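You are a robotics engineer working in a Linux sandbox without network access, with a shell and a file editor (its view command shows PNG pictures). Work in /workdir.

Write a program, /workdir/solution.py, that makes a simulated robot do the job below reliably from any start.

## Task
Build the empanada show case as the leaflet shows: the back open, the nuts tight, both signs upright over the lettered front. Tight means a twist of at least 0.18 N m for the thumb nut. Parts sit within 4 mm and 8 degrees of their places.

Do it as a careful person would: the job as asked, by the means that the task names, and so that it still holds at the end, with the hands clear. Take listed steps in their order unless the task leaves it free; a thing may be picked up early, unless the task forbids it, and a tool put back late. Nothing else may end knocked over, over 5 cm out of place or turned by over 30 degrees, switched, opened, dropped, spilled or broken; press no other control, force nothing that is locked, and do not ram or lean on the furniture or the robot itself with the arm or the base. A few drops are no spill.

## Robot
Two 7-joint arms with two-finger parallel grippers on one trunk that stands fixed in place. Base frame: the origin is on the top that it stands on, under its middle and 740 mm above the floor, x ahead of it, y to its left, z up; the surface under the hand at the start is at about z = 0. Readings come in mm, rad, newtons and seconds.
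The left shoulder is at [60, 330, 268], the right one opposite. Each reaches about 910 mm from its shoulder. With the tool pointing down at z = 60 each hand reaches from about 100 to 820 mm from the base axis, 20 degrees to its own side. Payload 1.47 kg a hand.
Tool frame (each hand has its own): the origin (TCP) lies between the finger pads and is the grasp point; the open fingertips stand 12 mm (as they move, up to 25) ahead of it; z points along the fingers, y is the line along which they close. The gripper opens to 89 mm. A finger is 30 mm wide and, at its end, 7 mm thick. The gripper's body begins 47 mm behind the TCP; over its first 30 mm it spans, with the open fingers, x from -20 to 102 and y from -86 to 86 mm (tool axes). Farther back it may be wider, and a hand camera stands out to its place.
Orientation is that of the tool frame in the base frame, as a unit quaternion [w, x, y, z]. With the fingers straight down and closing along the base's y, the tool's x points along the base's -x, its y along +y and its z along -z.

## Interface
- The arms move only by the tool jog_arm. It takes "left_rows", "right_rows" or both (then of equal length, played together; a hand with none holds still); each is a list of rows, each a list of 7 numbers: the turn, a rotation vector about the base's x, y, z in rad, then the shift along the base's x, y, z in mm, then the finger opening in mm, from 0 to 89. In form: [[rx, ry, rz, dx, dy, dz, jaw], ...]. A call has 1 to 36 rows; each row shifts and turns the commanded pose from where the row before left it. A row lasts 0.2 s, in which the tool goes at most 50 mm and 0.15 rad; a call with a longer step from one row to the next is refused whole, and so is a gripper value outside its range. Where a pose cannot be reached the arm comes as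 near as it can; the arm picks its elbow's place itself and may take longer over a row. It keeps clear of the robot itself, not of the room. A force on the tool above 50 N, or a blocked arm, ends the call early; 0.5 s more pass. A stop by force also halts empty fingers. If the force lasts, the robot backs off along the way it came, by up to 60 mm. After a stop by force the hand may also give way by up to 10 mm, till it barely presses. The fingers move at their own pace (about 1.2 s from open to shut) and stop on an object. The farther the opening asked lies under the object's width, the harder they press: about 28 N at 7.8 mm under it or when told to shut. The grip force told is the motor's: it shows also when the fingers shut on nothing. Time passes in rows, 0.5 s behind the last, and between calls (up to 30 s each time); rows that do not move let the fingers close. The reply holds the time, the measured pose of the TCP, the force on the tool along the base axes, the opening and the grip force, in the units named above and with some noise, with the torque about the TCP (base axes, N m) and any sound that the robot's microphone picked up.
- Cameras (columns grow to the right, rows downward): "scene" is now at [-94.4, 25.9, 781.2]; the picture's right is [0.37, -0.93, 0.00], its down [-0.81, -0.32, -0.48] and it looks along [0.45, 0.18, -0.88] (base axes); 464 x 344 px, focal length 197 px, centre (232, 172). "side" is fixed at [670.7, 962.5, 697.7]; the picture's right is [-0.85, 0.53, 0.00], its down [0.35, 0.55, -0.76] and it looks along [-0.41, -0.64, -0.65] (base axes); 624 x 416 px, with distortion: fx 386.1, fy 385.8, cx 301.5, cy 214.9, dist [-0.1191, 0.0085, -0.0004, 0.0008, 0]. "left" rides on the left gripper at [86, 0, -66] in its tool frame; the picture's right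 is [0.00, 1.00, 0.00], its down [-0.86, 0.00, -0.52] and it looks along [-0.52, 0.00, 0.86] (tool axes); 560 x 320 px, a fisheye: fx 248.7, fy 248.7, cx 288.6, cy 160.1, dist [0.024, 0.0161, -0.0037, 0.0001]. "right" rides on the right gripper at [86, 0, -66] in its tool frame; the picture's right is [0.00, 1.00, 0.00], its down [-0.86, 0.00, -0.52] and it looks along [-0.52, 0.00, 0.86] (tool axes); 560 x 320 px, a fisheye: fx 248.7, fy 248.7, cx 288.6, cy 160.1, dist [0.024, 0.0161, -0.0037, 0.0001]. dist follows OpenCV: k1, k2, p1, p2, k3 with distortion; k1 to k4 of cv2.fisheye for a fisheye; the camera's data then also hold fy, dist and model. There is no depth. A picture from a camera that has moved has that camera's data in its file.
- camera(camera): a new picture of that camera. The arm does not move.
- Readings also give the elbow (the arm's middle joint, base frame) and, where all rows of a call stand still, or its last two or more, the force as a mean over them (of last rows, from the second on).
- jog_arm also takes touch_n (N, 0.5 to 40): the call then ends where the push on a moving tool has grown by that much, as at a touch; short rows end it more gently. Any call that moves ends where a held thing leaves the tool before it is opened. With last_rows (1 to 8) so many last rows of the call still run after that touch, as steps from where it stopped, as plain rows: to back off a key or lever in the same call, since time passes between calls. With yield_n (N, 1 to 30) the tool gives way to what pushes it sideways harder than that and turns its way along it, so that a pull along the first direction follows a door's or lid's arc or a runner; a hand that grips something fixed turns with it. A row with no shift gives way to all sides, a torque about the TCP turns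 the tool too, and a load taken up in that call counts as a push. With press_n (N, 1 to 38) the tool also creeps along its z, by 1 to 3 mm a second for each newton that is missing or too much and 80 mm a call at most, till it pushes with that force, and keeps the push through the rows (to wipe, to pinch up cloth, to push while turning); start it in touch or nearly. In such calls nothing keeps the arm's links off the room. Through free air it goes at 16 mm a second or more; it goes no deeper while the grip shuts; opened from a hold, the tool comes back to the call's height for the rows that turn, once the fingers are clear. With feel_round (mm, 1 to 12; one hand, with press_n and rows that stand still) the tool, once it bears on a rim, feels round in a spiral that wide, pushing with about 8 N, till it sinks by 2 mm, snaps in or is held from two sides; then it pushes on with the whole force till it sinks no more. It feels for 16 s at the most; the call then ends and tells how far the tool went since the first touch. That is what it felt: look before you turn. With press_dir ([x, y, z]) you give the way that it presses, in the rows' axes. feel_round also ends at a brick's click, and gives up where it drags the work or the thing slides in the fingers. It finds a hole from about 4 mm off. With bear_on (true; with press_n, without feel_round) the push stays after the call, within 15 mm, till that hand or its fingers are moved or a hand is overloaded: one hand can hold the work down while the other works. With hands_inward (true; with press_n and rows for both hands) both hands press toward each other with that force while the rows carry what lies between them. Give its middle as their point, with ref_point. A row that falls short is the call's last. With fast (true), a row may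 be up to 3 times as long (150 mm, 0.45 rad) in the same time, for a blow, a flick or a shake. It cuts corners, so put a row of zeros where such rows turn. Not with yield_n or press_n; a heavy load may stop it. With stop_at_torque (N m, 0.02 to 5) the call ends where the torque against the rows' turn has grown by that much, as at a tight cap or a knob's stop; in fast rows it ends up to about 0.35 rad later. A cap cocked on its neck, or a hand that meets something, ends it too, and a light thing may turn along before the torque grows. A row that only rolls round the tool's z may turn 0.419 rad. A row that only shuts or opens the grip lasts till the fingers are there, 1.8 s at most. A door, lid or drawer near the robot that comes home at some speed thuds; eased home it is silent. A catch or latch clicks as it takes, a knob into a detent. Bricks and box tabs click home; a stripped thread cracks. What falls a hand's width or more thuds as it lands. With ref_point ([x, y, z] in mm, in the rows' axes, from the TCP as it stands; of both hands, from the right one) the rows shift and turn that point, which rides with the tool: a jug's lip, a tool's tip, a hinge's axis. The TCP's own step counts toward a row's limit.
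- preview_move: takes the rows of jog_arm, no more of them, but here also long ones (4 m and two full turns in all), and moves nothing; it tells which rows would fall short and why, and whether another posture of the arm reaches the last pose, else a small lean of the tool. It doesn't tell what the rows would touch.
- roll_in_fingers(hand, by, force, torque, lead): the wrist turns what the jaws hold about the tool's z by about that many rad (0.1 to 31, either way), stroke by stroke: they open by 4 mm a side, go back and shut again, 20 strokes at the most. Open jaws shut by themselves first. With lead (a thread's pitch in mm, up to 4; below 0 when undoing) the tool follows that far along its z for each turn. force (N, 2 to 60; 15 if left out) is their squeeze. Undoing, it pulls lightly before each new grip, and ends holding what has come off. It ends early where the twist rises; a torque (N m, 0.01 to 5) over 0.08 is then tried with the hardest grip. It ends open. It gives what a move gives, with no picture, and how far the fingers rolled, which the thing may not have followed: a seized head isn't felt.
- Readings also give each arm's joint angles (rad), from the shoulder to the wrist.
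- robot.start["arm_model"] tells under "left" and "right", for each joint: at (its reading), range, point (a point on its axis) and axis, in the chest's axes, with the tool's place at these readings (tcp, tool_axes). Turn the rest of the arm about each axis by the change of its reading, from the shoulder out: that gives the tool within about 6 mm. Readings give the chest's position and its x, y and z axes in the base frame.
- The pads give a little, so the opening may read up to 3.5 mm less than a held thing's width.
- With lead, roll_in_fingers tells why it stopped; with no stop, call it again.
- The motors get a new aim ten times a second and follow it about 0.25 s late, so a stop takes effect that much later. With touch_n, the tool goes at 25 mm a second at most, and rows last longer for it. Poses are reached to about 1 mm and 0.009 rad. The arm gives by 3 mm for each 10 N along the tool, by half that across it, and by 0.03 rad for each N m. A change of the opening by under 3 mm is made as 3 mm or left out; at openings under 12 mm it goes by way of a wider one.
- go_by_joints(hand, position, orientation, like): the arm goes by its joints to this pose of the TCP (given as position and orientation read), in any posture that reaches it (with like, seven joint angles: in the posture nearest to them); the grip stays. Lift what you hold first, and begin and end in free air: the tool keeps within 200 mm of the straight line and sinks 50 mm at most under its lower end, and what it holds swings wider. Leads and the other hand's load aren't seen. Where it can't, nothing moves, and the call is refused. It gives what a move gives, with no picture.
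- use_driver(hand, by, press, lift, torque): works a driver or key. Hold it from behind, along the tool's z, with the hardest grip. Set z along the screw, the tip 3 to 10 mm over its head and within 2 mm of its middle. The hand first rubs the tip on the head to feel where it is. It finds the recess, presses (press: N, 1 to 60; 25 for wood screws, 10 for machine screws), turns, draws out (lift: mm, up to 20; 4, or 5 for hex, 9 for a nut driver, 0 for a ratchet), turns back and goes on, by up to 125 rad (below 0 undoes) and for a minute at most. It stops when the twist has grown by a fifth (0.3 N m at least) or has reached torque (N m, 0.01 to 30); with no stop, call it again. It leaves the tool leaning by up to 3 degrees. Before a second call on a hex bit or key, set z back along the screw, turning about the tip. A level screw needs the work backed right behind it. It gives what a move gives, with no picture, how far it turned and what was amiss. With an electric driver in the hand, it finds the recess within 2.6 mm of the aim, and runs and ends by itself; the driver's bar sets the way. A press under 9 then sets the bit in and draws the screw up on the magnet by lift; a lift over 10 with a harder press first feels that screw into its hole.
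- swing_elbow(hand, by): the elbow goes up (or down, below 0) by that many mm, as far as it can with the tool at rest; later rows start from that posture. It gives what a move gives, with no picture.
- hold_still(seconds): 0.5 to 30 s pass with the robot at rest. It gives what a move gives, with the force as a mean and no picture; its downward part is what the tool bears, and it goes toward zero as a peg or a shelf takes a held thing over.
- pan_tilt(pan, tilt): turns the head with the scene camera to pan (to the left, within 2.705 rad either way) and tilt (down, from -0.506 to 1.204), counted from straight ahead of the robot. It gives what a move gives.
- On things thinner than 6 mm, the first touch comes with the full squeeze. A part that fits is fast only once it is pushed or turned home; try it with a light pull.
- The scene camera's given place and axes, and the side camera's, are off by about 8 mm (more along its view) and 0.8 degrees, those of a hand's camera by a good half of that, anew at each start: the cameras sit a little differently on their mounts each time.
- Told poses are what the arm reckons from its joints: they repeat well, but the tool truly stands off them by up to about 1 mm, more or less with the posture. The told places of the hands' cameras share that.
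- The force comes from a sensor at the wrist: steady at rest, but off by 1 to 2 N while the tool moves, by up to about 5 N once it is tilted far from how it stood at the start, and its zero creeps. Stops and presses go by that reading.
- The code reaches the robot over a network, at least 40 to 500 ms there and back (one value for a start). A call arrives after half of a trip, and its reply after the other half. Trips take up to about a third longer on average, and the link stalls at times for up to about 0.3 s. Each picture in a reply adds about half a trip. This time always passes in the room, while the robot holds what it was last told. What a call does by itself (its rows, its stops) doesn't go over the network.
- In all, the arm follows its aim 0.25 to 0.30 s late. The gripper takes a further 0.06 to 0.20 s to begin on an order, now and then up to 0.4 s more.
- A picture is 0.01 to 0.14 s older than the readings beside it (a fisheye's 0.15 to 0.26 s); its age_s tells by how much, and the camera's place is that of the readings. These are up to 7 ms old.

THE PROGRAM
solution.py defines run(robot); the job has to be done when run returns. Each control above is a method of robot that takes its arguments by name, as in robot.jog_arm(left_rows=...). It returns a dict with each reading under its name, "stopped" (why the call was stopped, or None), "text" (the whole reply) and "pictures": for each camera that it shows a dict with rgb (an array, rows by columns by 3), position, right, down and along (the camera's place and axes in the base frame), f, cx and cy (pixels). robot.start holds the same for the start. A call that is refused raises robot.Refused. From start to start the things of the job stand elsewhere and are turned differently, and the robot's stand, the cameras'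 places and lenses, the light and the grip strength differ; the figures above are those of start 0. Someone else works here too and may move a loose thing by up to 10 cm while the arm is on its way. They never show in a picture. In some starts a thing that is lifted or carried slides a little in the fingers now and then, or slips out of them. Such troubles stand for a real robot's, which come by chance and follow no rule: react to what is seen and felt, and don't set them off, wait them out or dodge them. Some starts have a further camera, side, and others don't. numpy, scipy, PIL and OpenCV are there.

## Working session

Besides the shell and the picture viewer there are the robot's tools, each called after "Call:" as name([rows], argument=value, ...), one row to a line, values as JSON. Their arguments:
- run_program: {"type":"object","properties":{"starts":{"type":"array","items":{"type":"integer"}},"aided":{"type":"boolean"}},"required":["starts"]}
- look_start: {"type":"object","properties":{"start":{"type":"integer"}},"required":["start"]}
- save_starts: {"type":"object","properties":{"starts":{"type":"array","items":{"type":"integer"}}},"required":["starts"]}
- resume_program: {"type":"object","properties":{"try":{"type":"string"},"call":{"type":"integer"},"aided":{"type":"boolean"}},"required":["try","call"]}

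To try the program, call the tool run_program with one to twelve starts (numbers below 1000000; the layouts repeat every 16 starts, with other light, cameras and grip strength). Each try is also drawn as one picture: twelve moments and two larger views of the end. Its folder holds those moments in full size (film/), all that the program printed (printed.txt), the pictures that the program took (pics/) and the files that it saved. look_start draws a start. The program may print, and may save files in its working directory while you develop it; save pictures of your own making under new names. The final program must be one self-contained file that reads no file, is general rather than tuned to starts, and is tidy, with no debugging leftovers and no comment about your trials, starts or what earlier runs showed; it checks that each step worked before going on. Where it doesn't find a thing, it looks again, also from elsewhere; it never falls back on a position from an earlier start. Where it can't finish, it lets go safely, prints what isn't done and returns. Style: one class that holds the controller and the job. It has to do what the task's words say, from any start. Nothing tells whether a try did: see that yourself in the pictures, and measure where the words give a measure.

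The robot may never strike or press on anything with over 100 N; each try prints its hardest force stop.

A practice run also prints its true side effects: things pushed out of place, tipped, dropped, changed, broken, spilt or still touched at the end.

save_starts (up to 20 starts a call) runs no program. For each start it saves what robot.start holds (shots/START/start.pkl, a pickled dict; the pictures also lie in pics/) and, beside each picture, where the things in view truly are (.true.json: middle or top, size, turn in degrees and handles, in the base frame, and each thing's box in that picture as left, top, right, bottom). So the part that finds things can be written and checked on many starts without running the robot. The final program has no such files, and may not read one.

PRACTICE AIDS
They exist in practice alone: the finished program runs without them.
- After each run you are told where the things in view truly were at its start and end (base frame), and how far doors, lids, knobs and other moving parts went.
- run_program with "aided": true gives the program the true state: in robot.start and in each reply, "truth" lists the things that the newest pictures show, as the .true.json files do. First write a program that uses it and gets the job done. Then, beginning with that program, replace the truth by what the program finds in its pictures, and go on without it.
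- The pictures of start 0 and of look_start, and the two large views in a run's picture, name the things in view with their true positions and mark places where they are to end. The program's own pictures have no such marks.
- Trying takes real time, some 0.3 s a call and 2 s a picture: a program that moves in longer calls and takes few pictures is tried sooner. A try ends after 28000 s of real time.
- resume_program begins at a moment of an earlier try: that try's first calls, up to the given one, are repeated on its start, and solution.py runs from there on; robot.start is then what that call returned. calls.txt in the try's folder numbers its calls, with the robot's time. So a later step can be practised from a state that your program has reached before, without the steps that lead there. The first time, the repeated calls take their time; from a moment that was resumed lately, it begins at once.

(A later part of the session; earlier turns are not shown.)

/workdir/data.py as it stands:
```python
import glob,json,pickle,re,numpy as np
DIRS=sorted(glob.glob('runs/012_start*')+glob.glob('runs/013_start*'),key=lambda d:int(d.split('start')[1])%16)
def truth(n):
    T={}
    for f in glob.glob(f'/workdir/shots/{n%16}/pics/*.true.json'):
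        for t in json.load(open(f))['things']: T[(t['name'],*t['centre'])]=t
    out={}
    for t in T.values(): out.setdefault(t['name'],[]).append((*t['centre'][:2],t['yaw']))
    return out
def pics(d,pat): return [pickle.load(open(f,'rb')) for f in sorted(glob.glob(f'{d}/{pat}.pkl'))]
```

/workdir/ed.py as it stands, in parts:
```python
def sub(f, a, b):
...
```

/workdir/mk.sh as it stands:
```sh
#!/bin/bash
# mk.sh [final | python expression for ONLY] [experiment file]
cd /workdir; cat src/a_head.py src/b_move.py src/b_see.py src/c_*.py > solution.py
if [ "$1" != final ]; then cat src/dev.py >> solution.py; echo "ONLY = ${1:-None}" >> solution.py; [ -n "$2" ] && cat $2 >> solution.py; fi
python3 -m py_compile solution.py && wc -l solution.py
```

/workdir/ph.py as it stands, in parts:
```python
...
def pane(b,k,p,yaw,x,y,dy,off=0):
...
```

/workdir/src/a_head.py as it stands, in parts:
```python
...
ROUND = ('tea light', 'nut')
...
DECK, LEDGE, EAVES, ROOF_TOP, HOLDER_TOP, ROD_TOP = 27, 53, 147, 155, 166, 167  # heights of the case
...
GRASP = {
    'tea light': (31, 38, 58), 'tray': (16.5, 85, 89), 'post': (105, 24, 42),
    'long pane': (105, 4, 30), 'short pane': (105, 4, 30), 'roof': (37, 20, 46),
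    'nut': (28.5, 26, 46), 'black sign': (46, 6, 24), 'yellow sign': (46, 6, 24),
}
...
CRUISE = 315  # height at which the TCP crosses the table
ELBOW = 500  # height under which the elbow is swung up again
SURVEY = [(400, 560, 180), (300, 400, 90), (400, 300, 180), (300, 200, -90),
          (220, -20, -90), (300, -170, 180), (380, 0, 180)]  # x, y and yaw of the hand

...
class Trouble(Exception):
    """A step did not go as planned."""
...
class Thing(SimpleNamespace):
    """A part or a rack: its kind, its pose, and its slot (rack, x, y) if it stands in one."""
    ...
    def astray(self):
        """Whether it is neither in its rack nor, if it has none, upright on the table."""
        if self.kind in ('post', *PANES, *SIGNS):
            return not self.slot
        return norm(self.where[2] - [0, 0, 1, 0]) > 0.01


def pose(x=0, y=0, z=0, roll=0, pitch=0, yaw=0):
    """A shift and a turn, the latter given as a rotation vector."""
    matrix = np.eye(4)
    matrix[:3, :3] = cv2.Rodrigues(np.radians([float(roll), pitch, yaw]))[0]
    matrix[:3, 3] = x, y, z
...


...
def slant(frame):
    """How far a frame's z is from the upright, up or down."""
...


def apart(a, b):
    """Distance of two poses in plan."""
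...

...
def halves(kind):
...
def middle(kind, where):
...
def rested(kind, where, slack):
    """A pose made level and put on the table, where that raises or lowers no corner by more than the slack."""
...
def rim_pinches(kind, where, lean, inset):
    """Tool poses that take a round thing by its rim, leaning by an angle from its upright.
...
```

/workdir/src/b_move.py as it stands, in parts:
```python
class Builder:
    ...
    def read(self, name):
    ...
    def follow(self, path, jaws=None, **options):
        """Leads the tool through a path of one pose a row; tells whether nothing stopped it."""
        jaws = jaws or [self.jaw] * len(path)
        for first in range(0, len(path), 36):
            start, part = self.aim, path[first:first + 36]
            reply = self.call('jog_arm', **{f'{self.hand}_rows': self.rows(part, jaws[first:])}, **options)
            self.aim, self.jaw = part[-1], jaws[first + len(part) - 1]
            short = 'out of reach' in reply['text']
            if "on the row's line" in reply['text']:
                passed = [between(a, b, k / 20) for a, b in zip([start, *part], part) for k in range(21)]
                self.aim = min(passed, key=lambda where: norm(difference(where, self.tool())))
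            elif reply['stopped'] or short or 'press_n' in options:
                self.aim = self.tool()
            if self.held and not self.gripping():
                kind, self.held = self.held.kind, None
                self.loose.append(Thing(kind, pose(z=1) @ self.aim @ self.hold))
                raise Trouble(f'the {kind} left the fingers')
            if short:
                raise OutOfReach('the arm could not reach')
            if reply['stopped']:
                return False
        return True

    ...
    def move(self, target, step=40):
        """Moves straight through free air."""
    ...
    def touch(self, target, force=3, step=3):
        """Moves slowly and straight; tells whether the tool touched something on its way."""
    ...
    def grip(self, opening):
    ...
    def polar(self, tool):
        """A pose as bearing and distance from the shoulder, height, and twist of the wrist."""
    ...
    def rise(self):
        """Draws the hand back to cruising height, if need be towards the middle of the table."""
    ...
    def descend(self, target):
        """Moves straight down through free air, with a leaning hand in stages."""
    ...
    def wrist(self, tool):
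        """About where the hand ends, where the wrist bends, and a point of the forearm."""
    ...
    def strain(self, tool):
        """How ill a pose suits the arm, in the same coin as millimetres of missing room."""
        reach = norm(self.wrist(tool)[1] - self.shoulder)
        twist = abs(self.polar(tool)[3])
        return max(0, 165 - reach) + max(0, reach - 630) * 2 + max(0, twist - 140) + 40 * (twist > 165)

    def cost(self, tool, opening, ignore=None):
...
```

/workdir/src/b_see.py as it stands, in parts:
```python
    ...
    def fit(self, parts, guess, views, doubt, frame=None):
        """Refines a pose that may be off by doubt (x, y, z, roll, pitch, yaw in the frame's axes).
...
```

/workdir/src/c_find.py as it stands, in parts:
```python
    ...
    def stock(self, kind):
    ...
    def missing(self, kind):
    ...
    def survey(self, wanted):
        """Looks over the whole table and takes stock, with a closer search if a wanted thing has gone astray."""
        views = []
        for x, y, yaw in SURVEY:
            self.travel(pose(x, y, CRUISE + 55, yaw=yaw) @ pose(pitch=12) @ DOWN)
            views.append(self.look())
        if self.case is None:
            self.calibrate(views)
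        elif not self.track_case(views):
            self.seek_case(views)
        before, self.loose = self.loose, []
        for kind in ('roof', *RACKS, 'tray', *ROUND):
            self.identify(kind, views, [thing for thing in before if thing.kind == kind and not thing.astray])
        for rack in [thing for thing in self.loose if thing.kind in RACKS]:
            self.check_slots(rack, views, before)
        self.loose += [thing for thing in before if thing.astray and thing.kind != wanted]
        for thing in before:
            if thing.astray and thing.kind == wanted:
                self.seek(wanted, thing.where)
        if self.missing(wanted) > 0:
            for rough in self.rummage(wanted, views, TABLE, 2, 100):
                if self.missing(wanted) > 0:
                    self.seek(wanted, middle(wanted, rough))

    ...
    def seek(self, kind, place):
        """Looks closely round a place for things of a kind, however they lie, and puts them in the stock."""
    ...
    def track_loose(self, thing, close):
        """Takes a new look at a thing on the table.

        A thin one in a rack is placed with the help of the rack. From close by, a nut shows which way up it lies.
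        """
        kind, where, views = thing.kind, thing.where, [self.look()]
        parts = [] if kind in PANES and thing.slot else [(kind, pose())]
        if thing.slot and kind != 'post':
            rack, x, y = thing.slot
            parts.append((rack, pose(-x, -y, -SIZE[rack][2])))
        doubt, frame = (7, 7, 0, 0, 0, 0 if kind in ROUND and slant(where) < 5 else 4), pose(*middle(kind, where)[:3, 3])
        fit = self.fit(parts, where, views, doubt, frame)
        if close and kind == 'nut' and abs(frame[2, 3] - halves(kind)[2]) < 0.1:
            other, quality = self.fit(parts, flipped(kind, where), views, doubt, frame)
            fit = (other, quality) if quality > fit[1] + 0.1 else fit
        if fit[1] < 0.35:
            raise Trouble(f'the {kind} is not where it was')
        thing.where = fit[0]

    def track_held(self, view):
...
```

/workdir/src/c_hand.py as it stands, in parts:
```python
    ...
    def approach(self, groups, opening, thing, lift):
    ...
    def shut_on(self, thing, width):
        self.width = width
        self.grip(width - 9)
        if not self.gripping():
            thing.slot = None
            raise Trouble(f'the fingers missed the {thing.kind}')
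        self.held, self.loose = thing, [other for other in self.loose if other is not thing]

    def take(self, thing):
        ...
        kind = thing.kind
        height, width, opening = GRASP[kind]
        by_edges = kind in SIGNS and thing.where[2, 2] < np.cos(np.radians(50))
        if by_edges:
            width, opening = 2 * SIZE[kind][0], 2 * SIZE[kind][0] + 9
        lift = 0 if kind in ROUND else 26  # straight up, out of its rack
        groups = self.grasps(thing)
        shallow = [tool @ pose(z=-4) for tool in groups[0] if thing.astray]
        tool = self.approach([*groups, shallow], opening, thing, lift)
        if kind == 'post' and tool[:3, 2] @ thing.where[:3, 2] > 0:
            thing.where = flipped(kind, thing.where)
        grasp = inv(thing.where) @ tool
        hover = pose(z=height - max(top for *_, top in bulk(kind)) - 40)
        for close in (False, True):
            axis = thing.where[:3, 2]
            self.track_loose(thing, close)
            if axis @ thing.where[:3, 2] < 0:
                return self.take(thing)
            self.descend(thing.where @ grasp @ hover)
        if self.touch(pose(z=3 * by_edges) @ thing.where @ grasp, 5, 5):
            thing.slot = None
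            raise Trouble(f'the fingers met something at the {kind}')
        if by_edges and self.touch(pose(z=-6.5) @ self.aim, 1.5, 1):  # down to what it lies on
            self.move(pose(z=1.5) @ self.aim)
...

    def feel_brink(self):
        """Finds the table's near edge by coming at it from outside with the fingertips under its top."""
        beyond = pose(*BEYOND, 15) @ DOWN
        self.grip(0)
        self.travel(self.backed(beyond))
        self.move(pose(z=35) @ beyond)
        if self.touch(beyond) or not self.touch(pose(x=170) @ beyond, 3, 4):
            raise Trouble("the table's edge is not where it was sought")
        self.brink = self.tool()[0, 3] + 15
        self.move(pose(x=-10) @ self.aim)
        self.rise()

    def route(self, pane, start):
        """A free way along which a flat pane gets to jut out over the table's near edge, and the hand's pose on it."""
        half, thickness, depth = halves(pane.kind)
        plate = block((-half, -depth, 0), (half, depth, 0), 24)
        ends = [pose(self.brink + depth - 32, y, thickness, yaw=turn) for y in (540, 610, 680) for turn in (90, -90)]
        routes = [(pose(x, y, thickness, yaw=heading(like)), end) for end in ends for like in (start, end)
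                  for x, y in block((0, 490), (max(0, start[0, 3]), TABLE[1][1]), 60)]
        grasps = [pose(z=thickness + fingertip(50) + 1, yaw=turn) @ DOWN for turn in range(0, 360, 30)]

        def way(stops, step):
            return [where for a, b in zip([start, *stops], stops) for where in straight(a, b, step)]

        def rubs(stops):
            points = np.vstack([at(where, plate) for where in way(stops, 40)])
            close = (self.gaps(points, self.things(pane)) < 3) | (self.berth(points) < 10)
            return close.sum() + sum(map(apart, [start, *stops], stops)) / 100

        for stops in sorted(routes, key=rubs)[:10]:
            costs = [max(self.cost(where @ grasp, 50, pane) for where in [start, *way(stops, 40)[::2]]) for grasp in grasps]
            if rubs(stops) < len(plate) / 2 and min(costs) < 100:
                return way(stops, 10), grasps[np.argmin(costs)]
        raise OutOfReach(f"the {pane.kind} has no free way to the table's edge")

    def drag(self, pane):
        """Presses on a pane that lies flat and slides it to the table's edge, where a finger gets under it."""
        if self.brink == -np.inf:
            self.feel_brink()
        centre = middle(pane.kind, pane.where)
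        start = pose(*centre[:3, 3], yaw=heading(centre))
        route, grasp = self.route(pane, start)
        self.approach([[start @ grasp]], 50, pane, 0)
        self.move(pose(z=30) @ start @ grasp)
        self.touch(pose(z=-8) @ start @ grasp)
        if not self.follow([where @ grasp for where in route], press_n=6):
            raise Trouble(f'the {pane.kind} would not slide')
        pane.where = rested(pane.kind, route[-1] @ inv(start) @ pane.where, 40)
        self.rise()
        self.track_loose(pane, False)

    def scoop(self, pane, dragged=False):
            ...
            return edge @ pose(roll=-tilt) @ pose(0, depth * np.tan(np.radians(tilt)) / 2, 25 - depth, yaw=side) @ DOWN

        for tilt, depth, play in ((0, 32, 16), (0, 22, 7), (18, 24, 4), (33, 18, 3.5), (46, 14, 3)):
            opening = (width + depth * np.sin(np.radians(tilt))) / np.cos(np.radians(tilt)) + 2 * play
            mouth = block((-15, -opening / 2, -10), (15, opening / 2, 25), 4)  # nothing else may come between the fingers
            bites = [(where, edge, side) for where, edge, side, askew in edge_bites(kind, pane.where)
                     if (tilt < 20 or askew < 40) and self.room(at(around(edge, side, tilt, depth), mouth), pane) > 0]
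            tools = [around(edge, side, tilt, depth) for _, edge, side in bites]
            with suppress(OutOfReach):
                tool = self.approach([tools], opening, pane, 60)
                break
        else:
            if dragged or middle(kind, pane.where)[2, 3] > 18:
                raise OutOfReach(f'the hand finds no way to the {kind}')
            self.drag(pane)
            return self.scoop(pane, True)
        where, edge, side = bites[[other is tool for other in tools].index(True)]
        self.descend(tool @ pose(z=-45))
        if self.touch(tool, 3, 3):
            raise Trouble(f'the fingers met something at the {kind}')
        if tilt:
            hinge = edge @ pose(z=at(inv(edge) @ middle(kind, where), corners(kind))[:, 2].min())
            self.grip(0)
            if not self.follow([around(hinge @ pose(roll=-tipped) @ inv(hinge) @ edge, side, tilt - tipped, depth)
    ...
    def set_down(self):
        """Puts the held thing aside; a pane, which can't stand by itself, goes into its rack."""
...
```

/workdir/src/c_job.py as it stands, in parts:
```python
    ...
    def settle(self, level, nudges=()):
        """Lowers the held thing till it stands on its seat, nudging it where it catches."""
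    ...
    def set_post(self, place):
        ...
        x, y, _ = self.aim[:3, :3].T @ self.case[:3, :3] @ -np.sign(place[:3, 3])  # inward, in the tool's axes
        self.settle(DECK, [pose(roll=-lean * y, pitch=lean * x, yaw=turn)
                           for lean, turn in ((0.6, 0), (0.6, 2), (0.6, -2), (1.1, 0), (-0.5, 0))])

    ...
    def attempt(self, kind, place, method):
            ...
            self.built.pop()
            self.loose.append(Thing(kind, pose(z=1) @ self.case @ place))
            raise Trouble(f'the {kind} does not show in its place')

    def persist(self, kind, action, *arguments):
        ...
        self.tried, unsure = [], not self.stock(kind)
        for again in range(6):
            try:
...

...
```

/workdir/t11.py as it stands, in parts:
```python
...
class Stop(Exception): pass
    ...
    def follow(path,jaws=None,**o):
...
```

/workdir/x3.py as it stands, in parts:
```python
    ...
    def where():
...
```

```bash
cd /workdir; grep -l " dragged" runs/*/log.txt; grep -c "" runs/040_start160/log.txt; ./lg runs/040_start160/log.txt | grep -E "PRINT|=====|scoop|drag|TILTED|stock|DROP" | cut -c1-170; echo; ./lg runs/040_start162/log.txt | grep -E "PRINT|=====|scoop|drag|TILTED|stock|DROP" | cut -c1-170; echo; ./lg runs/040_start158/log.txt | grep -E "PRINT|=====|scoop|drag|TILTED|stock|DROP" | awk '$1+0<250 || $1+0>500'| cut -c1-170
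```

```text
runs/040_start160/log.txt
365
 62.7 ===== short pane
 107.3 DROP short pane [39.9 546.7 205. ]
 175.1 stock short pane [-7.2 574.6 2. ] z axis [0.9 -0.5 0. ] vs truth [-0.2 -0.4 0. ] 0.1 z0 tilt 90/90
 175.1 TILTED short pane [-7.0,575.0,2.0] case [-358.7 -425.7 2. ] 90 [0.0,4.0]
 175.1 scoop short pane [-7.2 574.6 2. ] normal [-0. 0. 1.]
 175.1 drag
 224.7 dragged,brink -79
 224.7 scoop short pane [-52.3 543. 2. ] normal [0. 0. 1.] True
 286.4 PRINT short pane: the short pane left the fingers
 355.8 stock short pane [155.5 510.6 52.1] z axis [-0.6 0.3 0.7] vs truth [0.5 -0.4 0.1] 0.3 z8 tilt 44/43
 355.8 TILTED long pane [212.0,501.0,67.0] case [-296. -203.3 67. ] 4 [8.0,126.0]
 355.8 TILTED short pane [155.0,511.0,52.0] case [-303.1 -260.8 52. ] 44 [8.0,96.0]
 355.8 TILTED short pane [152.0,590.0,67.0] case [-381.9 -267.8 67. ] 4 [8.0,126.0]
 355.8 scoop short pane [155.5 510.6 52.1] normal [0.6 -0.4 0.7]
 440.5 PRINT OK short pane
 440.5 ===== long pane
 460.0 DROP long pane [189.9 676.7 205. ]
 530.1 stock long pane [200.4 670.7 59. ] z axis [0. -0. 1.] vs truth [-0.6 -0.3 1. ] -0.2 z0 tilt 13/0
 530.1 TILTED long pane [201.0,671.0,58.0] case [-465.1 -222.8 58. ] 13 [0.0,116.0]
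 530.1 TILTED short pane [163.0,585.0,67.0] case [-377.3 -256.5 67. ] 4 [8.0,126.0]
 530.1 scoop long pane [200.4 670.7 59. ] normal [0.8 -0.5 -0. ]
 613.8 PRINT OK long pane
 613.8 ===== short pane
 632.9 DROP short pane [279.9 556.7 205. ]
 700.5 stock short pane [239. 512.6 59. ] z axis [-0. 0. 1.] vs truth [1. -0.4 1. ] 0.2 z0 tilt 14/0
 700.5 TILTED long pane [211.0,499.0,67.0] case [-293.8 -204.3 67. ] 4 [8.0,126.0]
 700.5 TILTED short pane [238.0,513.0,58.0] case [-309.2 -178. 58. ] 14 [0.0,116.0]
 700.5 TILTED short pane [166.0,582.0,67.0] case [-374.4 -253.5 67. ] 4 [8.0,126.0]
 700.5 scoop short pane [239. 512.6 59. ] normal [-0.8 0.5 -0. ]
 700.5 PRINT short pane: the hand finds no way to the short pane
 714.4 scoop short pane [239. 512.6 59. ] normal [-0.8 0.5 -0. ]
 714.4 PRINT short pane: the hand finds no way to the short pane
 715.9 scoop short pane [239. 512.6 59. ] normal [-0.8 0.5 -0. ]
 715.9 PRINT short pane: the hand finds no way to the short pane
 717.5 scoop short pane [239. 512.6 59. ] normal [-0.8 0.5 -0. ]
 717.5 PRINT short pane: the hand finds no way to the short pane
 719.0 scoop short pane [239. 512.6 59. ] normal [-0.8 0.5 -0. ]
 719.0 PRINT short pane: the hand finds no way to the short pane
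 720.5 scoop short pane [239. 512.6 59. ] normal [-0.8 0.5 -0. ]
 720.5 PRINT short pane: the hand finds no way to the short pane
 720.5 PRINT GAVE UP the short pane is not in place

 64.2 ===== short pane
 107.6 DROP short pane [219. 703.4 205. ]
 180.6 stock short pane [186.6 777.8 2. ] z axis [1. -0.3 0. ] vs truth [-1.4 0.8 0. ] 0.2 z0 tilt 90/90
 180.6 TILTED short pane [188.0,777.0,2.0] case [-559.2 -146.6 2. ] 90 [0.0,4.0]
 180.6 scoop short pane [186.6 777.8 2. ] normal [0. 0. -1.]
 180.6 drag
 240.4 PRINT short pane: the short pane is not where it was
 309.7 stock short pane [-48.6 673.2 2. ] z axis [0.8 0.5 0. ] vs truth [-0.6 0.2 0. ] 0.4 z0 tilt 90/90
 309.7 TILTED short pane [-48.0,673.0,2.0] case [-480. -392. 2.] 90 [0.0,4.0]
 309.7 scoop short pane [-48.6 673.2 2. ] normal [-0. -0. 1.]
 390.2 PRINT OK short pane
 390.2 ===== long pane
 409.7 DROP long pane [309. 583.4 205. ]
 483.9 stock long pane [267.3 632.1 28.1] z axis [-1. -0.2 -0. ] vs truth [-0.7 1.1 0.1] 0.3 z26 tilt 90/90
 483.9 TILTED long pane [268.0,631.0,28.0] case [-405.7 -82.1 28. ] 90 [26.0,30.0]
 483.9 TILTED short pane [185.0,510.0,67.0] case [-293.9 -177.2 67. ] 180 [8.0,126.0]
 483.9 scoop long pane [267.3 632.1 28.1] normal [0. 0. -1.]
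 510.8 PRINT long pane: the fingers met something at the long pane
 581.7 stock long pane [265.3 636.8 28. ] z axis [1. 0.1 0. ] vs truth [-0.7 1.8 -0. ] 0.5 z26 tilt 90/90
 581.7 TILTED long pane [266.0,635.0,28.0] case [-409.8 -83.8 28. ] 90 [26.0,30.0]
 581.7 TILTED short pane [185.0,510.0,67.0] case [-293.9 -177.2 67. ] 180 [8.0,126.0]
 581.7 scoop long pane [265.3 636.8 28. ] normal [0. 0. -1.]
 689.0 PRINT long pane: the long pane found no way in
 718.6 PRINT long pane: the long pane found no way in
 762.7 PRINT long pane: the long pane found no way in
 820.4 PRINT long pane: the long pane found no way in
 873.0 PRINT long pane: the long pane found no way in
 873.0 PRINT GAVE UP the long pane is not in place
 922.1 PRINT : the long pane is not in place

 66.6 ===== short pane
 110.6 DROP short pane [92.2 635.5 205. ]
 185.0 stock short pane [91.4 636.6 59. ] z axis [-0. -0. 1.] vs truth [-0.6 -0.4 0. ] -0.2 z0 tilt 0/0
 185.0 scoop short pane [91.4 636.6 59. ] normal [1. 0. 0.]
 247.1 PRINT OK short pane
 247.1 ===== long pane
 510.8 ===== short pane
 532.1 DROP short pane [202.2 685.5 205. ]
 714.6 TILTED long pane [-324.0,1031.0,-738.0] case [-813.1 -728.3 -738. ] 90 [-740.0,-736.0]
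 714.6 TILTED short pane [128.0,973.0,-738.0] case [-760.3 -275.7 -738. ] 90 [-740.0,-736.0]
 714.6 TILTED short pane [147.0,580.0,67.0] case [-367.6 -252.2 67. ] 4 [8.0,126.0]
 802.0 PRINT short pane: the short pane found no way in
 905.2 TILTED long pane [-324.0,1031.0,-738.0] case [-813.4 -728.1 -738. ] 90 [-740.0,-736.0]
 905.2 TILTED short pane [128.0,973.0,-738.0] case [-760.3 -275.5 -738. ] 90 [-740.0,-736.0]
 929.6 PRINT short pane: the fingers met something at the short pane
1001.0 stock short pane [112.2 488.4 18. ] z axis [1. 0. 0.2] vs truth [-0.8 -0.6 0. ] 0.2 z0 tilt 97/81
1066.7 stock short pane [112.2 488.4 18. ] z axis [1. 0. 0.2] vs truth [-0.8 -0.6 0. ] 0.2 z0 tilt 97/81
1066.7 stock short pane [119.7 494. 33.6] z axis [-0.1 0.9 0.4] vs truth [6.7 5. 15.6] -0.8 z0 tilt 97/66
1066.7 TILTED long pane [-324.0,1031.0,-738.0] case [-813.8 -727.6 -738. ] 90 [-740.0,-736.0]
1066.7 TILTED short pane [128.0,973.0,-738.0] case [-760.6 -275.1 -738. ] 90 [-740.0,-736.0]
1066.7 TILTED short pane [113.0,489.0,18.0] case [-276.5 -285. 18. ] 97 [0.0,36.0]
1066.7 scoop short pane [119.7 494. 33.6] normal [0.1 0.4 -0.9]
1101.1 PRINT short pane: the fingers missed the short pane
1174.8 stock short pane [112.4 488.5 18.3] z axis [1. 0. 0.1] vs truth [-0.6 -0.5 0.3] 0.2 z0 tilt 97/82
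1174.8 stock short pane [114.4 476.8 55.1] z axis [-0.1 0.6 0.8] vs truth [1.4 -12.2 37.1] -1.2 z0 tilt 97/35
1236.4 stock short pane [112.4 488.5 18.3] z axis [1. 0. 0.1] vs truth [-0.6 -0.5 0.3] 0.2 z0 tilt 97/82
1236.4 stock short pane [107.6 485.8 35.1] z axis [0.9 -0. 0.5] vs truth [-5.4 -3.2 17.1] 0.3 z0 tilt 97/61
1236.4 TILTED long pane [-324.0,1031.0,-738.0] case [-813.2 -728.3 -738. ] 90 [-740.0,-736.0]
1236.4 TILTED short pane [128.0,973.0,-738.0] case [-760.2 -275.7 -738. ] 90 [-740.0,-736.0]
1236.4 TILTED short pane [113.0,489.0,18.0] case [-276.1 -285.2 18. ] 97 [0.0,36.0]
1236.4 scoop short pane [107.6 485.8 35.1] normal [0.5 0.1 -0.9]
1269.2 PRINT short pane: the fingers missed the short pane
1344.2 stock short pane [112.3 488.5 18.4] z axis [1. 0. 0.1] vs truth [-0.7 -0.5 0.4] 0.2 z0 tilt 97/82
1344.2 stock short pane [99.9 476.7 52.7] z axis [-0.1 0.6 0.8] vs truth [-13.1 -12.3 34.7] -0.8 z0 tilt 97/35
1408.0 stock short pane [112.3 488.5 18.4] z axis [1. 0. 0.1] vs truth [-0.7 -0.5 0.4] 0.2 z0 tilt 97/82
1408.0 stock short pane [115.6 485. 50.4] z axis [-0.1 -0.9 0.5] vs truth [2.6 -4. 32.4] -1.2 z0 tilt 97/61
1408.0 TILTED long pane [-324.0,1031.0,-738.0] case [-813.7 -727.6 -738. ] 90 [-740.0,-736.0]
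1408.0 TILTED short pane [128.0,973.0,-738.0] case [-760.4 -275. -738. ] 90 [-740.0,-736.0]
1408.0 TILTED short pane [113.0,489.0,18.0] case [-276.3 -284.9 18. ] 97 [0.0,36.0]
1408.0 scoop short pane [115.6 485. 50.4] normal [-0.1 0.5 0.9]
1473.3 PRINT short pane: the fingers missed the short pane
1548.5 stock short pane [112.4 488.5 18.4] z axis [1. 0. 0.1] vs truth [-0.6 -0.5 0.4] 0.3 z0 tilt 97/82
1548.5 stock short pane [99.9 476.6 53. ] z axis [-0.1 0.6 0.8] vs truth [-13.1 -12.4 35. ] -0.9 z0 tilt 97/35
1614.2 stock short pane [112.4 488.5 18.4] z axis [1. 0. 0.1] vs truth [-0.6 -0.5 0.4] 0.3 z0 tilt 97/82
1614.2 stock short pane [101.4 495.2 27.5] z axis [-0.1 0.9 0.3] vs truth [-11.6 6.2 9.5] -0.6 z0 tilt 97/71
1614.2 TILTED long pane [-324.0,1031.0,-738.0] case [-813.7 -727.6 -738. ] 90 [-740.0,-736.0]
1614.2 TILTED short pane [128.0,973.0,-738.0] case [-760.5 -275. -738. ] 90 [-740.0,-736.0]
1614.2 TILTED short pane [113.0,489.0,18.0] case [-276.3 -284.9 18. ] 97 [0.0,36.0]
1614.2 scoop short pane [101.4 495.2 27.5] normal [0.2 0.3 -0.9]
1648.7 PRINT short pane: the fingers missed the short pane
1648.7 PRINT GAVE UP the short pane is not in place
```

```bash
cd /workdir; grep -n "=====" runs/040_start157/log.txt | head -9; ./lg runs/040_start157/log.txt | grep -v " go_b \| prev " | awk '/===== post/{n++} n==4' | awk '/===== long/{exit} {print}' | cut -c1-200 | head -120
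```

```text
2:   3.3 ===== tea light [-28.   0.]
83: 144.4 ===== tea light [28.  0.]
142: 260.9 ===== tray [0. 0.]
287: 563.2 ===== post [102. -62.]
368: 658.6 ===== post [102.  62.]
396: 705.4 ===== post [-102.   62.]
424: 752.7 ===== post [-102.  -62.]
658:1128.2 ===== long pane [  0. -62.]
697:1198.8 ===== short pane [-102.    0.]
 752.7 ===== post [-102. -62.]
 752.7 take post [235.2 -254.6 8. ] slant 0 ('post rack',-90,0)
 762.7 chose [233.5 -235.8 114.5] slant 42 twist -12 room 61 berth 24 strain 0
 764.5 fit#164 post v63 q0.79 [235.4 -253.2] d [0.3 1.5 0.4] vs truth [-1.6 0.8 0. ] 0.6 z8 tilt 0/0
 766.7 2 [226. -152.3 261.7] tw-14 e565 w 41.6 F [-0.4 0.5 -0.1] T [-0.04,-0.04,0.01]
 768.3 2 [227.6 -174.7 208.5] tw-13 e563 w 41.6 F [-0.5 0.2 -0.3] T [-0.02,-0.04,0.01]
 769.8 2 [230.5 -194.7 163.7] tw-12 e551 w 41.6 F [-0.2 0.6 -0.2] T [-0.07,-0.01,-0.02]
 770.9 1 [230.4 -198.3 156.1] tw-12 e549 w 41.6 F [0.1 0.6 -0.5] T [-0.09,0.02,-0.04]
 772.3 fit#165 post v64 q0.71 [235.9 -252.8] d [0.4 0.3 -1.7] vs truth [-1.1 1.2 0. ] -1.0 z8 tilt 0/0
 774.2 1 [232. -197.1 155.7] tw-14 e549 w 41.6 F [-0.2 0.5 -0.1] T [-0.06,-0.02,0.0]
 777.3 11 t5 [234.6 -234.3 115.4] tw-13 e525 w 41.6 F [-0.3 0.7 -0.1] T [-0.08,-0.02,-0.01]
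 779.1 1 [234.5 -234. 115.3] tw-13 e525 w 23.9 F [0. 0.7 0. ] T [-0.09,-0.02,-0.01]
 781.0 5 [234.5 -233.6 140.6] tw-13 e534 w 23.9 F [-0.5 1.1 -1.6] T [-0.11,-0.04,0.0]
 783.3 6 [227.6 -126.1 315.2] tw-16 e558 w 23.9 F [-0.1 0.5 -1.1] T [-0.02,-0.01,-0.02]
 783.3 stand post 
 790.2 7 [230.3 -85.1 315.9] tw-49 e555 w 23.9 F [-0.2 0.9 -1.1] T [-0.07,-0.04,0.03]
 792.6 7 [231.3 -43.3 316. ] tw-83 e562 w 23.9 F [-0.2 0.5 -1. ] T [-0.05,-0.05,0.03]
 795.0 7 [228.5 -2.7 315.5] tw-117 e560 w 23.9 F [-0.2 0.8 -1. ] T [-0.1,-0.07,0.07]
 795.0 chose [228.5 -2.4 106.9] slant 42 twist -117 room 42 berth 108 strain 0
 796.8 2 [229.2 -2.2 261. ] tw-117 e559 w 23.9 F [0.5 1. -0.9] T [-0.13,-0.03,0.11]
 798.3 2 [229. -2.4 206.3] tw-117 e553 w 23.9 F [-0.3 0.7 -1.1] T [-0.08,-0.06,0.06]
 799.7 2 [229.2 -2.4 160.6] tw-117 e545 w 23.9 F [-0.2 0.7 -0.9] T [-0.08,-0.08,0.07]
 800.9 1 [228.8 -2.2 152.3] tw-117 e544 w 23.9 F [-0.2 0.7 -1. ] T [-0.08,-0.07,0.06]
 804.4 17 t2 [228.4 -2. 110.3] tw-117 e531 w 23.9 F [-0.2 1. 0.6] T [-0.07,-0.02,0.06] stop 13: TOUCH
 806.0 1 [228.4 -2. 110.3] tw-117 e531 w 41.6 F [-0.3 0.8 0. ] T [-0.1,-0.05,0.08]
 807.4 2 [249.2 -1.8 132.6] tw-120 e531 w 41.6 F [-0.2 0.6 0. ] T [-0.07,-0.03,0.05]
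 809.7 6 [355.2 -2. 315. ] tw-132 e512 w 41.6 F [-0.3 0.7 -0.1] T [-0.07,-0.04,0.05]
 809.7 take post [210. -2.4 0. ] slant 0 
 814.6 chose [210. -2.4 105. ] slant 0 twist -114 room 48 berth 42 strain 0
 816.5 fit#166 post v65 q0.89 [206.7 -2. ] d [-3.3 0.4 -1.5] vs truth [-1.3 0. 0. ] -1.5 z0 tilt 0/0
 818.9 4 [206.9 -2.2 160. ] tw-115 e565 w 41.6 F [-0.2 0.6 0. ] T [-0.07,-0.04,-0.02]
 820.4 fit#167 post v66 q0.77 [208.1 -1.3] d [1.5 0.7 1.2] vs truth [0.1 0.7 0. ] -0.3 z0 tilt 0/0
 822.1 1 [208.1 -2.1 160. ] tw-114 e565 w 41.6 F [-0.3 0.5 0. ] T [-0.07,-0.05,-0.01]
 825.5 12 t5 [208.6 -1.8 105. ] tw-114 e566 w 41.6 F [-0.3 0.5 0. ] T [-0.06,-0.04,-0.01]
 827.3 1 [208.5 -1.6 104.7] tw-114 e566 w 23.9 F [-0.2 0.4 0.2] T [-0.06,-0.04,0.0]
 829.3 5 [208.6 -1.8 131.6] tw-114 e566 w 23.9 F [-0.4 0.3 0.5] T [-0.07,-0.04,-0.01]
 831.2 5 [208.7 -1.6 314.9] tw-114 e559 w 23.9 F [-0.3 0.4 -1.1] T [-0.06,-0.05,-0.01]
 835.1 14 [319.6 321.5 314.4] case[-102.3 -62.1] tw-96 e506 w 23.9 F [-0.3 0.5 -1.1] T [-0.06,-0.05,-0.01]
 835.1 chose [319.7 321.6 132. ] slant 0 twist -96 room 12 berth 121 strain 0
 837.0 truth in hand [3.8 -0.5 26.5] tilt 3
 837.0 fit#168 post v67 q0.29 [320.3 320.8] d [-3.2] HELD
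 837.0 fit#169 post v67 q0.45 [320.4 320.8] d [-8.] HELD
 837.0 fit#170 post v67 q0.45 [320.4 320.8] d [4.] HELD
 837.0 fit#171 base v67 q0.93 [367.5 211.4] d [0.1 0.5 0.2] vs truth [-1.5 -0.6 -84. ] 0.3 z0 tilt 0/0
 838.8 1 [319.6 320.9 312.2] case[-102.1 -62.2] tw-96 e506 w 23.9 F [-0.4 0.4 -1. ] T [-0.05,-0.05,-0.01]
 841.2 9 t3 [320. 321. 298.4] case[-102.2 -61.8] tw-96 e505 w 23.9 F [-0.4 0.4 0.7] T [-0.06,-0.03,-0.01] stop 7: TOUCH
 842.7 truth in hand [3.5 -0.2 0.4] tilt 3
 842.7 fit#172 post v68 q0.40 [320.4 320.5] d [4.1] HELD
 842.7 fit#173 post v68 q0.25 [320.4 320.5] d [10.6] HELD
 842.7 fit#174 post v68 q0.27 [320.5 320.5] d [5.6] HELD
 845.0 6 t6 [320.3 320.9 298.4] case[-102.2 -61.5] tw-96 e505 w 23.9 F [-0.5 0.6 0.6] T [-0.07,-0.03,-0.01] stop 4: TOUCH
 846.5 truth in hand [3.6 0.2 0.4] tilt 3
 846.5 fit#175 post v69 q0.29 [321. 320.5] d [4.] HELD
 846.5 fit#176 post v69 q0.12 [321. 320.5] d [10.3] HELD
 846.5 fit#177 post v69 q0.13 [321.1 320.5] d [5.4] HELD
 864.7 3 {'press_n': 8,'feel_round': 3} [320.4 323.7 294.8] case[-104.9 -61.8] tw-97 e505 w 23.9 F [-1.5 0.5 7.1] T [-0.08,0.06,-0.01] the left tool went since the first touch: [0.0,2.8,-3.3]
 866.2 3 t3 [320.1 323.7 294.7] case[-104.9 -62. ] tw-97 e504 w 23.9 F [-0.3 0.6 0.1] T [-0.05,-0.09,-0.01] stop 2: TOUCH
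 867.6 25 t7 [320.3 323.7 294.5] case[-104.9 -61.8] tw-96 e505 w 23.9 F [-0.8 0.5 0.4] T [-0.07,-0.01,-0.01] stop 3: TOUCH
 869.2 truth in hand [3.3 1.1 -3.5] tilt 3
 869.2 fit#178 post v70 q0.33 [320.7 322.9] d [7.9] HELD
 869.2 fit#179 post v70 q0.12 [320.7 322.9] d [0.1] HELD
 869.2 fit#180 post v70 q0.12 [320.7 322.9] d [12.1] HELD
 871.6 36 t6 [320.5 323.7 294.5] case[-105. -61.7] tw-96 e505 w 23.9 F [-0.6 0.6 0.3] T [-0.06,-0.03,-0.01] stop 4: TOUCH
 873.3 truth in hand [3.2 0.4 -3.5] tilt 3
 873.3 fit#181 post v71 q0.33 [321.1 322.9] d [8.] HELD
 873.3 fit#182 post v71 q0.14 [321.2 322.9] d [8.8] HELD
 873.3 fit#183 post v71 q0.14 [321.3 322.8] d [10.2] HELD
 875.2 1 [320.5 323.7 296.3] case[-105. -61.7] tw-96 e503 w 23.9 F [-0.3 0.4 -1.2] T [-0.06,-0.05,-0.01]
 877.0 36 t6 [320.6 323.6 294.6] case[-104.9 -61.5] tw-96 e504 w 23.9 F [-0.6 0.4 0.2] T [-0.05,-0.01,-0.01] stop 4: TOUCH
 878.6 truth in hand [2.7 0.5 -3.3] tilt 3
 878.6 fit#184 post v72 q0.41 [320.5 322.1] d [7.9] HELD
 878.6 fit#185 post v72 q0.17 [320.6 321.9] d [9.2] HELD
 878.6 fit#186 post v72 q0.15 [320.8 321.8] d [10.1] HELD
 880.4 1 [319.9 324.2 296.2] case[-105.4 -62.3] tw-98 e503 w 23.9 F [-0.2 0.4 -0.9] T [-0.06,-0.03,-0.01]
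 881.6 1 [320.7 323.6 297. ] case[-104.9 -61.4] tw-99 e503 w 23.9 F [-0.2 0.5 -1.1] T [-0.07,-0.04,-0.02]
 883.4 36 t6 [320.9 323.3 294.7] case[-104.6 -61.2] tw-99 e503 w 23.9 F [-0.5 0.4 0.3] T [-0.06,-0.02,-0.02] stop 4: TOUCH
 885.2 truth in hand [2.7 1. 0.7] tilt 4
 885.2 fit#187 post v73 q0.27 [322. 320.3] d [3.8] HELD
 885.2 fit#188 post v73 q0.12 [322.1 320.2] d [11.1] HELD
 885.2 fit#189 post v73 q0.08 [322.2 319.8] d [8.] HELD
 887.0 1 [320.2 323.2 296.2] case[-104.4 -61.9] tw-95 e504 w 23.9 F [-0.2 0.3 -1.1] T [-0.03,-0.04,-0.01]
 888.8 36 t6 [321. 323.2 294.7] case[-104.5 -61.1] tw-95 e504 w 23.9 F [-0.5 0.4 0.2] T [-0.04,-0.02,-0.01] stop 4: TOUCH
 890.4 truth in hand [2.6 1.2 0.7] tilt 4
 890.4 fit#190 post v74 q0.25 [321.9 320.2] d [3.9] HELD
 890.4 fit#191 post v74 q0.19 [321.9 320.1] d [9.5] HELD
 890.4 fit#192 post v74 q0.08 [322.1 319.8] d [6.7] HELD
 892.2 1 [320.8 323.2 296.4] case[-104.5 -61.3] tw-97 e502 w 23.9 F [-0.2 0.5 -1. ] T [-0.06,-0.03,-0.01]
 894.1 36 t6 [320.8 323.2 294.7] case[-104.5 -61.3] tw-97 e502 w 23.9 F [-0.5 0.5 0.3] T [-0.06,0.01,-0.02] stop 4: TOUCH
 895.7 truth in hand [2.9 0.3 0.7] tilt 4
 895.7 fit#193 post v75 q0.43 [322.6 319.1] d [3.9] HELD
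 895.7 fit#194 post v75 q0.19 [322.8 318.7] d [5.3] HELD
 895.7 fit#195 post v75 q0.15 [323. 318.4] d [7.9] HELD
 897.6 1 [320.5 322.8 296.1] case[-104.1 -61.5] tw-97 e506 w 23.9 F [-0.1 0.3 -0.9] T [-0.03,-0.03,-0.01]
 899.4 36 t6 [320.4 323.1 294.7] case[-104.4 -61.7] tw-97 e506 w 23.9 F [-0.5 0.5 0.4] T [-0.05,-0.01,-0.01] stop 4: TOUCH
 901.1 truth in hand [3.2 0.7 0.5] tilt 3
 901.1 fit#196 post v76 q0.33 [319.9 323.3] d [3.9] HELD
 901.1 fit#197 post v76 q0.17 [319.9 323.4] d [5.1] HELD
 901.1 fit#198 post v76 q0.12 [319.9 323.4] d [8.] HELD
 901.1 PRINT post: the post would not go home
 903.0 1 [320.1 323.1 314.8] case[-104.3 -62. ] tw-97 e508 w 23.9 F [0. 0.3 -0.9] T [-0.04,-0.01,-0.02]
 904.9 4 [319.7 321. 315. ] case[-102.2 -62.1] tw-96 e507 w 23.9 F [-0.2 0.5 -1. ] T [-0.05,-0.04,-0.01]
 904.9 chose [319.8 321.2 154.2] slant 0 twist -96 room 18 berth 143 strain 0
 906.7 truth in hand [3.1 0.2 -0.1] tilt 3
 906.7 fit#199 post v77 q0.44 [319.6 319.5] d [3.8] HELD
 906.7 fit#200 post v77 q0.18 [319.6 319.4] d [5.2] HELD
 906.7 fit#201 post v77 q0.13 [319.6 319.4] d [7.8] HELD
 906.7 fit#202 base v77 q0.90 [367.5 210.8] d [0.6 0.1 -0.1] vs truth [-1.5 -1.2 -84. ] 0.2 z0 tilt 0/0
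 908.6 1 [320.3 320.5 308.2] case[-102.3 -61.6] tw-96 e507 w 23.9 F [-0.3 0. -1. ] T [0.0,-0.06,-0.01]
 910.9 8 t3 [320.1 320.9 294.6] case[-102.6 -61.8] tw-96 e506 w 23.9 F [-0.1 0.3 0.3] T [-0.05,-0.02,-0.01] stop 7: TOUCH
 912.4 truth in hand [4. 0.5 0.2] tilt 2
 912.4 fit#203 post v78 q0.45 [320. 319.3] d [2.3] HELD
 912.4 fit#204 post v78 q0.33 [320. 319.3] d [9.4] HELD
 912.4 fit#205 post v78 q0.32 [320. 319.1] d [2.3] HELD
 914.7 5 t6 [320. 320.6 294.5] case[-102.3 -61.9] tw-96 e506 w 23.9 F [-0.5 0.2 0.5] T [-0.06,0.0,-0.01] stop 4: TOUCH
 916.2 truth in hand [3.9 0.5 -1.6] tilt 2
 916.2 fit#206 post v79 q0.51 [320. 319.5] d [3.9] HELD
 916.2 fit#207 post v79 q0.36 [320. 319.5] d [11.1] HELD
 916.2 fit#208 post v79 q0.29 [320. 319.4] d [6.] HELD
 934.4 3 {'press_n': 8,'feel_round': 3} [322.8 320. 290.8] case[-102.1 -59.1] tw-96 e508 w 23.9 F [-2. 1.4 7.2] T [0.12,0.2,0.0] the left tool went since the first touch: [2.5,-0.5,-3.4]
 935.9 2 t3 [322.9 319.6 290.6] case[-101.7 -58.9] tw-96 e508 w 23.9 F [-0.3 0.5 0. ] T [0.0,-0.02,-0.02] stop 2: TOUCH
```

```bash
cd /workdir; mkdir -p bak/040 && cp -r src bak/040/; cat > e41.py <<'EOF'
from ed import *
# a thing can be marked for a new search
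sub('a_head', '''        return norm(self.where[2] - [0, 0, 1, 0]) > 0.01
''', '''        return norm(self.where[2] - [0, 0, 1, 0]) > 0.01

    def lose(self):
        """Marks it as astray, so that the next survey looks closely for it."""
        self.where, self.slot = pose(z=1) @ self.where, None
        return self
''')
sub('b_move', "self.loose.append(Thing(kind, pose(z=1) @ self.aim @ self.hold))", "self.loose.append(Thing(kind, self.aim @ self.hold).lose())")
sub('c_job', "self.loose.append(Thing(kind, pose(z=1) @ self.case @ place))", "self.loose.append(Thing(kind, self.case @ place).lose())")
sub('c_hand', '''            thing.slot = None
            raise Trouble(f'the fingers missed''', '''            thing.lose()
            raise Trouble(f'the fingers missed''')
sub('c_hand', '''            thing.slot = None
            raise Trouble(f'the fingers met''', '''            thing.lose()
            raise Trouble(f'the fingers met''')
sub('c_find', '''        if fit[1] < 0.35:
''', '''        if fit[1] < 0.35:
            if kind == 'nut':
                thing.lose()
''')
sub('c_find', '''        for thing in before:
            if thing.astray and thing.kind == wanted:
                self.seek(wanted, thing.where)
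''', '''        lost = [thing for thing in before if thing.astray and thing.kind == wanted]
        for thing in self.stock(wanted) if lost else ():  # from afar, one on its side may pass for an upright one
            if not thing.slot and all(other.astray or apart(other.where, thing.where) > 10 for other in before):
                self.seek(wanted, thing.where)
        for thing in lost:
            if self.missing(wanted) > 0:
                self.seek(wanted, thing.where)
''')
# wrist fold
sub('b_move', '''        reach = norm(self.wrist(tool)[1] - self.shoulder)
        twist = abs(self.polar(tool)[3])
        return max(0, 165 - reach) + max(0, reach - 630) * 2 + max(0, twist - 140) + 40 * (twist > 165)
''', '''        bend = self.wrist(tool)[1] - self.shoulder
        reach, flat, twist = norm(bend), norm(bend[:2]), abs(self.polar(tool)[3])
        crook = np.arccos(np.clip((reach ** 2 + FOREARM ** 2 - UPPER_ARM ** 2) / (2 * reach * FOREARM), -1, 1))
        fold = np.degrees(np.arctan2(bend[2], flat) - crook - np.arctan2(tool[2, 2], tool[:2, 2] @ bend[:2] / flat))
        return (max(0, 165 - reach) + max(0, reach - 630) * 2 + max(0, twist - 140) + 40 * (twist > 165)
                + max(0, 25 - fold))  # a straight wrist can't follow well
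''')
sub('a_head', "ELBOW = 500  # height under which the elbow is swung up again\n", "ELBOW = 500  # height under which the elbow is swung up again\nUPPER_ARM, FOREARM = 298, 351\n")
sub('c_job', "for again in range(6):", "for again in range(8):")
# post nudges
sub('c_job', '''        self.settle(DECK, [pose(roll=-lean * y, pitch=lean * x, yaw=turn)
                           for lean, turn in ((0.6, 0), (0.6, 2), (0.6, -2), (1.1, 0), (-0.5, 0))])''',
'''        nudges = (1, 0.5, 0), (2, 0.5, 0), (1, 0.6, 2), (1, 0.6, -2), (0, 1.1, 0), (-1, -0.5, 0)
        self.settle(DECK, [pose(shift * x, shift * y, 0, -lean * y, lean * x, turn) for shift, lean, turn in nudges])''')
# dragging
sub('c_hand', "min(costs) < 100:", "min(costs) < 70:")
sub('c_hand', '''        if not self.follow([where @ grasp for where in route], press_n=6):
            raise Trouble(f'the {pane.kind} would not slide')
        pane.where = rested(pane.kind, route[-1] @ inv(start) @ pane.where, 40)
        self.rise()
        self.track_loose(pane, False)
''', '''        with suppress(OutOfReach):
            self.follow([where @ grasp for where in route], press_n=6)
        pane.where = rested(pane.kind, self.aim @ inv(start @ grasp) @ pane.where, 40)
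        self.rise()
        if apart(self.aim, route[-1]) > 10:
            raise Trouble(f'the {pane.kind} would not slide')
        self.track_loose(pane, False)
''')
# hauling a round thing out of a corner
sub('c_hand', '''        tool = self.approach([*groups, shallow], opening, thing, lift)
''', '''        try:
            tool = self.approach([*groups, shallow], opening, thing, lift)
        except OutOfReach:
            if kind not in ROUND or slant(thing.where) < 45:
                raise
            self.haul(thing)
            raise Trouble(f'the {kind} lay too awkwardly to be taken at once')
''')
sub('c_hand', '''    def feel_brink(self):
''', '''    def haul(self, thing):
        """Brings a round thing that lies on its rim out into the open, however it turns between the fingers."""
        kind = thing.kind
        upright = pose(*middle(kind, thing.where)[:3, 3] - [0, 0, halves(kind)[2]])
        tools = [tool for lean in (30, 42, 54) for tool in rim_pinches(kind, upright, lean, 7)]
        tool = self.approach([tools], GRASP[kind][2], thing, 0)
        self.descend(tool @ pose(z=-45))
        if not self.touch(tool, 5, 5):
            self.grip(0)
        if 5 < self.read('width') < self.opening - 5:
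            self.shut_on(thing, self.read('width'))
            self.hold = inv(tool) @ upright
            self.move(self.aim @ pose(z=-22), 6)
            self.set_down()
        thing.lose()

    def feel_brink(self):
''')
EOF
python3 e41.py && ./mk.sh && cat ed.py off.py | head -90; cat t11.py | head -30
```

```text
1927 solution.py
def sub(f, a, b):
    s = open('/workdir/src/'+f+'.py').read(); assert s.count(a) == 1, (f, a, s.count(a)); open('/workdir/src/'+f+'.py', 'w').write(s.replace(a, b))
def span(f, a, z, b):
    """replace from a up to (not including) z"""
    s = open('/workdir/src/'+f+'.py').read(); assert s.count(a) == 1, (f, a, s.count(a)); i = s.index(a); j = s.index(z, i + 1) if z else len(s)
    open('/workdir/src/'+f+'.py', 'w').write(s[:i] + b + s[j:])
import os; os.environ["OPENBLAS_NUM_THREADS"]="1"
import sys,time; sys.path.insert(0,'/workdir')
exec(''.join(open('/workdir/src/%s.py'%n).read() for n in ('a_head','b_move','b_see','c_find','c_hand','c_job')))
from data import *
from eng import save
np.set_printoptions(precision=2,suppress=True,linewidth=220)
START=pickle.load(open('/workdir/shots/0/start.pkl','rb'))
def mk(): return Builder(SimpleNamespace(start=START))
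def dv(s,p):
    T=pose(*p['tool'][0]); T[:3,:3]=p['tool'][1]; return s.develop(p,T,p['width'])
def six(T): return np.r_[T[:3,3],np.degrees(Rotation.from_matrix(T[:3,:3]).as_rotvec())]
def xyw(T): return np.r_[T[:2,3],heading(T)]
def draw(s,v,items,sc=2,crop=None):
    im=cv2.resize(np.clip(v.rgb*(0.7+0.4*v.free[...,None]),0,255).astype(np.uint8),None,fx=sc,fy=sc,interpolation=cv2.INTER_CUBIC); c=np.array(im.shape[1::-1])/2
    for kind,T in items:
        p=s.probe(v,kind,T,2)
        if not len(p.points): continue
        o,f=s.peaks(p); c=((p.pixels.min(0)+p.pixels.max(0))/2+.5)*sc
        for u,oo,ff in zip(p.pixels,o,f): cv2.circle(im,tuple(int(round(a)) for a in (u+.5)*sc-.5),1,(0,255,0) if ff and abs(oo)<1 else (255,0,255),-1)
    if crop: im=cv2.getRectSubPix(im,(crop,crop),tuple(map(float,c)))
    return im[::-1,::-1].copy()
class Run:
    def __init__(r,d):
        r.d=glob.glob('/workdir/runs/'+d)[0]; r.views,r.fits=pickle.load(open(r.d+'/log.pkl','rb')); r.s=mk(); r.s.mount=r.fits[-1]['mount']; r.s.white=r.fits[-1]['white']
    def view(r,i,mask=False):
        m=r.views[i]; v=r.s.develop(dict(m['lens'],rgb=cv2.imread(r.d+'/v%03d.png'%i)[:,:,::-1]),m['tool'],m['width']); v.index=i
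        if mask and m['held']: r.s.mask_held(v,*m['held'])
        return v
    def refit(r,k,**o):
        f={**r.fits[k],**o}; return r.s.fit(f.get('parts',f['kind']),f['guess'],[r.view(i,f['frame'] is None) for i in f['views']],f['doubt'],f['frame'])
    def show(r,k,sc=2,crop=None,again=False,which=-1):
        f=r.fits[k]; w,q=r.refit(k) if again else (f['where'],f['q'])
        im=draw(r.s,r.view(f['views'][which],f['frame'] is None),[(f.get('parts',f['kind']),w)],sc,crop); cv2.putText(im,'%s #%d %s %.2f'%(r.d.split('start')[1],k,f['kind'],q),(4,14),0,.5,(0,255,255),1); return im
def terr(r,f,w):
    from types import SimpleNamespace as N
    NAMES = {'roof': 'show case roof', 'tray': 'warming tray', 'tea light': 'tea light', 'nut': 'thumb nut', 'post': 'slotted post','base': 'show case base', 'black sign': 'black flavour sign', 'yellow sign': 'yellow flavour sign','long pane': 'long pane', 'short pane': 'short pane'}
    T=[t for i in f['views'] for t in r.views[i]['truth'] if t['name']==NAMES.get(f['kind'])]
    if not T: return None
    t=min(T,key=lambda t:norm(t['centre'][:2]-w[:2,3])); return np.r_[w[:2,3]-t['centre'][:2],(heading(w)-t['yaw']+45)%90-45]
def resid(r,k,w=None):
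    f=r.fits[k]; w=r.refit(k)[0] if w is None else w; out=[]
    for i in f['views']:
        p=r.s.probe(r.view(i,f['frame'] is None),f.get('parts',f['kind']),w,3); o,fo=r.s.peaks(p)
        if len(o): out.append(np.c_[at(inv(w),p.points),o,fo,p.contrast.max(1),norm(p.points-p.view.told[:3,3],axis=1)/250])
    return np.vstack(out)
def state(r,k):
    S=pickle.load(open(r.d+'/states.pkl','rb'))
    if k is None: return S
    x=S[k]; s=r.s; s.case=x['case']; s.loose=[Thing(*t) for t in x['loose']]; s.built=[Thing(*t) for t in x['built']]; s.mount=x['mount']
    return x['kind'],[r.view(i) for i in x['views']],x['area']
from off import *
class Stop(Exception): pass
def setup(d,k):
    r=Run(d); kind,V,area=state(r,k); s=r.s
    f=max((f for f in r.fits if f['doubt'] is None and f['views']==[v.index for v in V]),key=lambda f:f['q'])
    t=Thing(kind,rested(kind,f['where'],4)); s.loose.append(t)
    def go_over(groups,opening,ignore=None,lift=0):
        rated=sorted(((s.cost(t,opening,ignore)+55*k,i,t) for k,g in enumerate(groups) for i,t in enumerate(g)),key=lambda p:p[:2]); rated=[p for p in rated if p[0]<np.inf]
        print('  go_over',len(rated),'of',sum(map(len,groups)),'opening %.0f'%opening,*(['cost %.0f'%rated[0][0],rated[0][2][:3,3],'slant %.0f'%slant(rated[0][2])] if rated else []))
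        if not rated: raise OutOfReach('x')
        return rated[0][2]
    s.go_over=go_over
    def follow(path,jaws=None,**o):
        s.aim=path[-1]
        if 'press_n' in o: print('  route',*[p[:2,3].round() for p in path[::5]],path[-1][:3,3])
        return True
    s.follow=follow; s.tool=lambda: s.aim; s.track_loose=lambda *a: None; s.gripping=lambda: True; s.lift_elbow=lambda: None
    return s,t
if __name__=='__main__':
    s,t=setup('038_start125',-1); print(t.where); s.brink=-95; t0=time.time(); s.drag(t); print(time.time()-t0); s.scoop(t)
    s,t=setup('038_start128',-1); print(t.where, [(k,w[:2,3],heading(w)) for k,w in s.things() if k=='roof'])
    with suppress(Trouble): s.scoop(t)
    s,t=setup('038_start124',-1); print(t.where)
    with suppress(Trouble): s.scoop(t)
```

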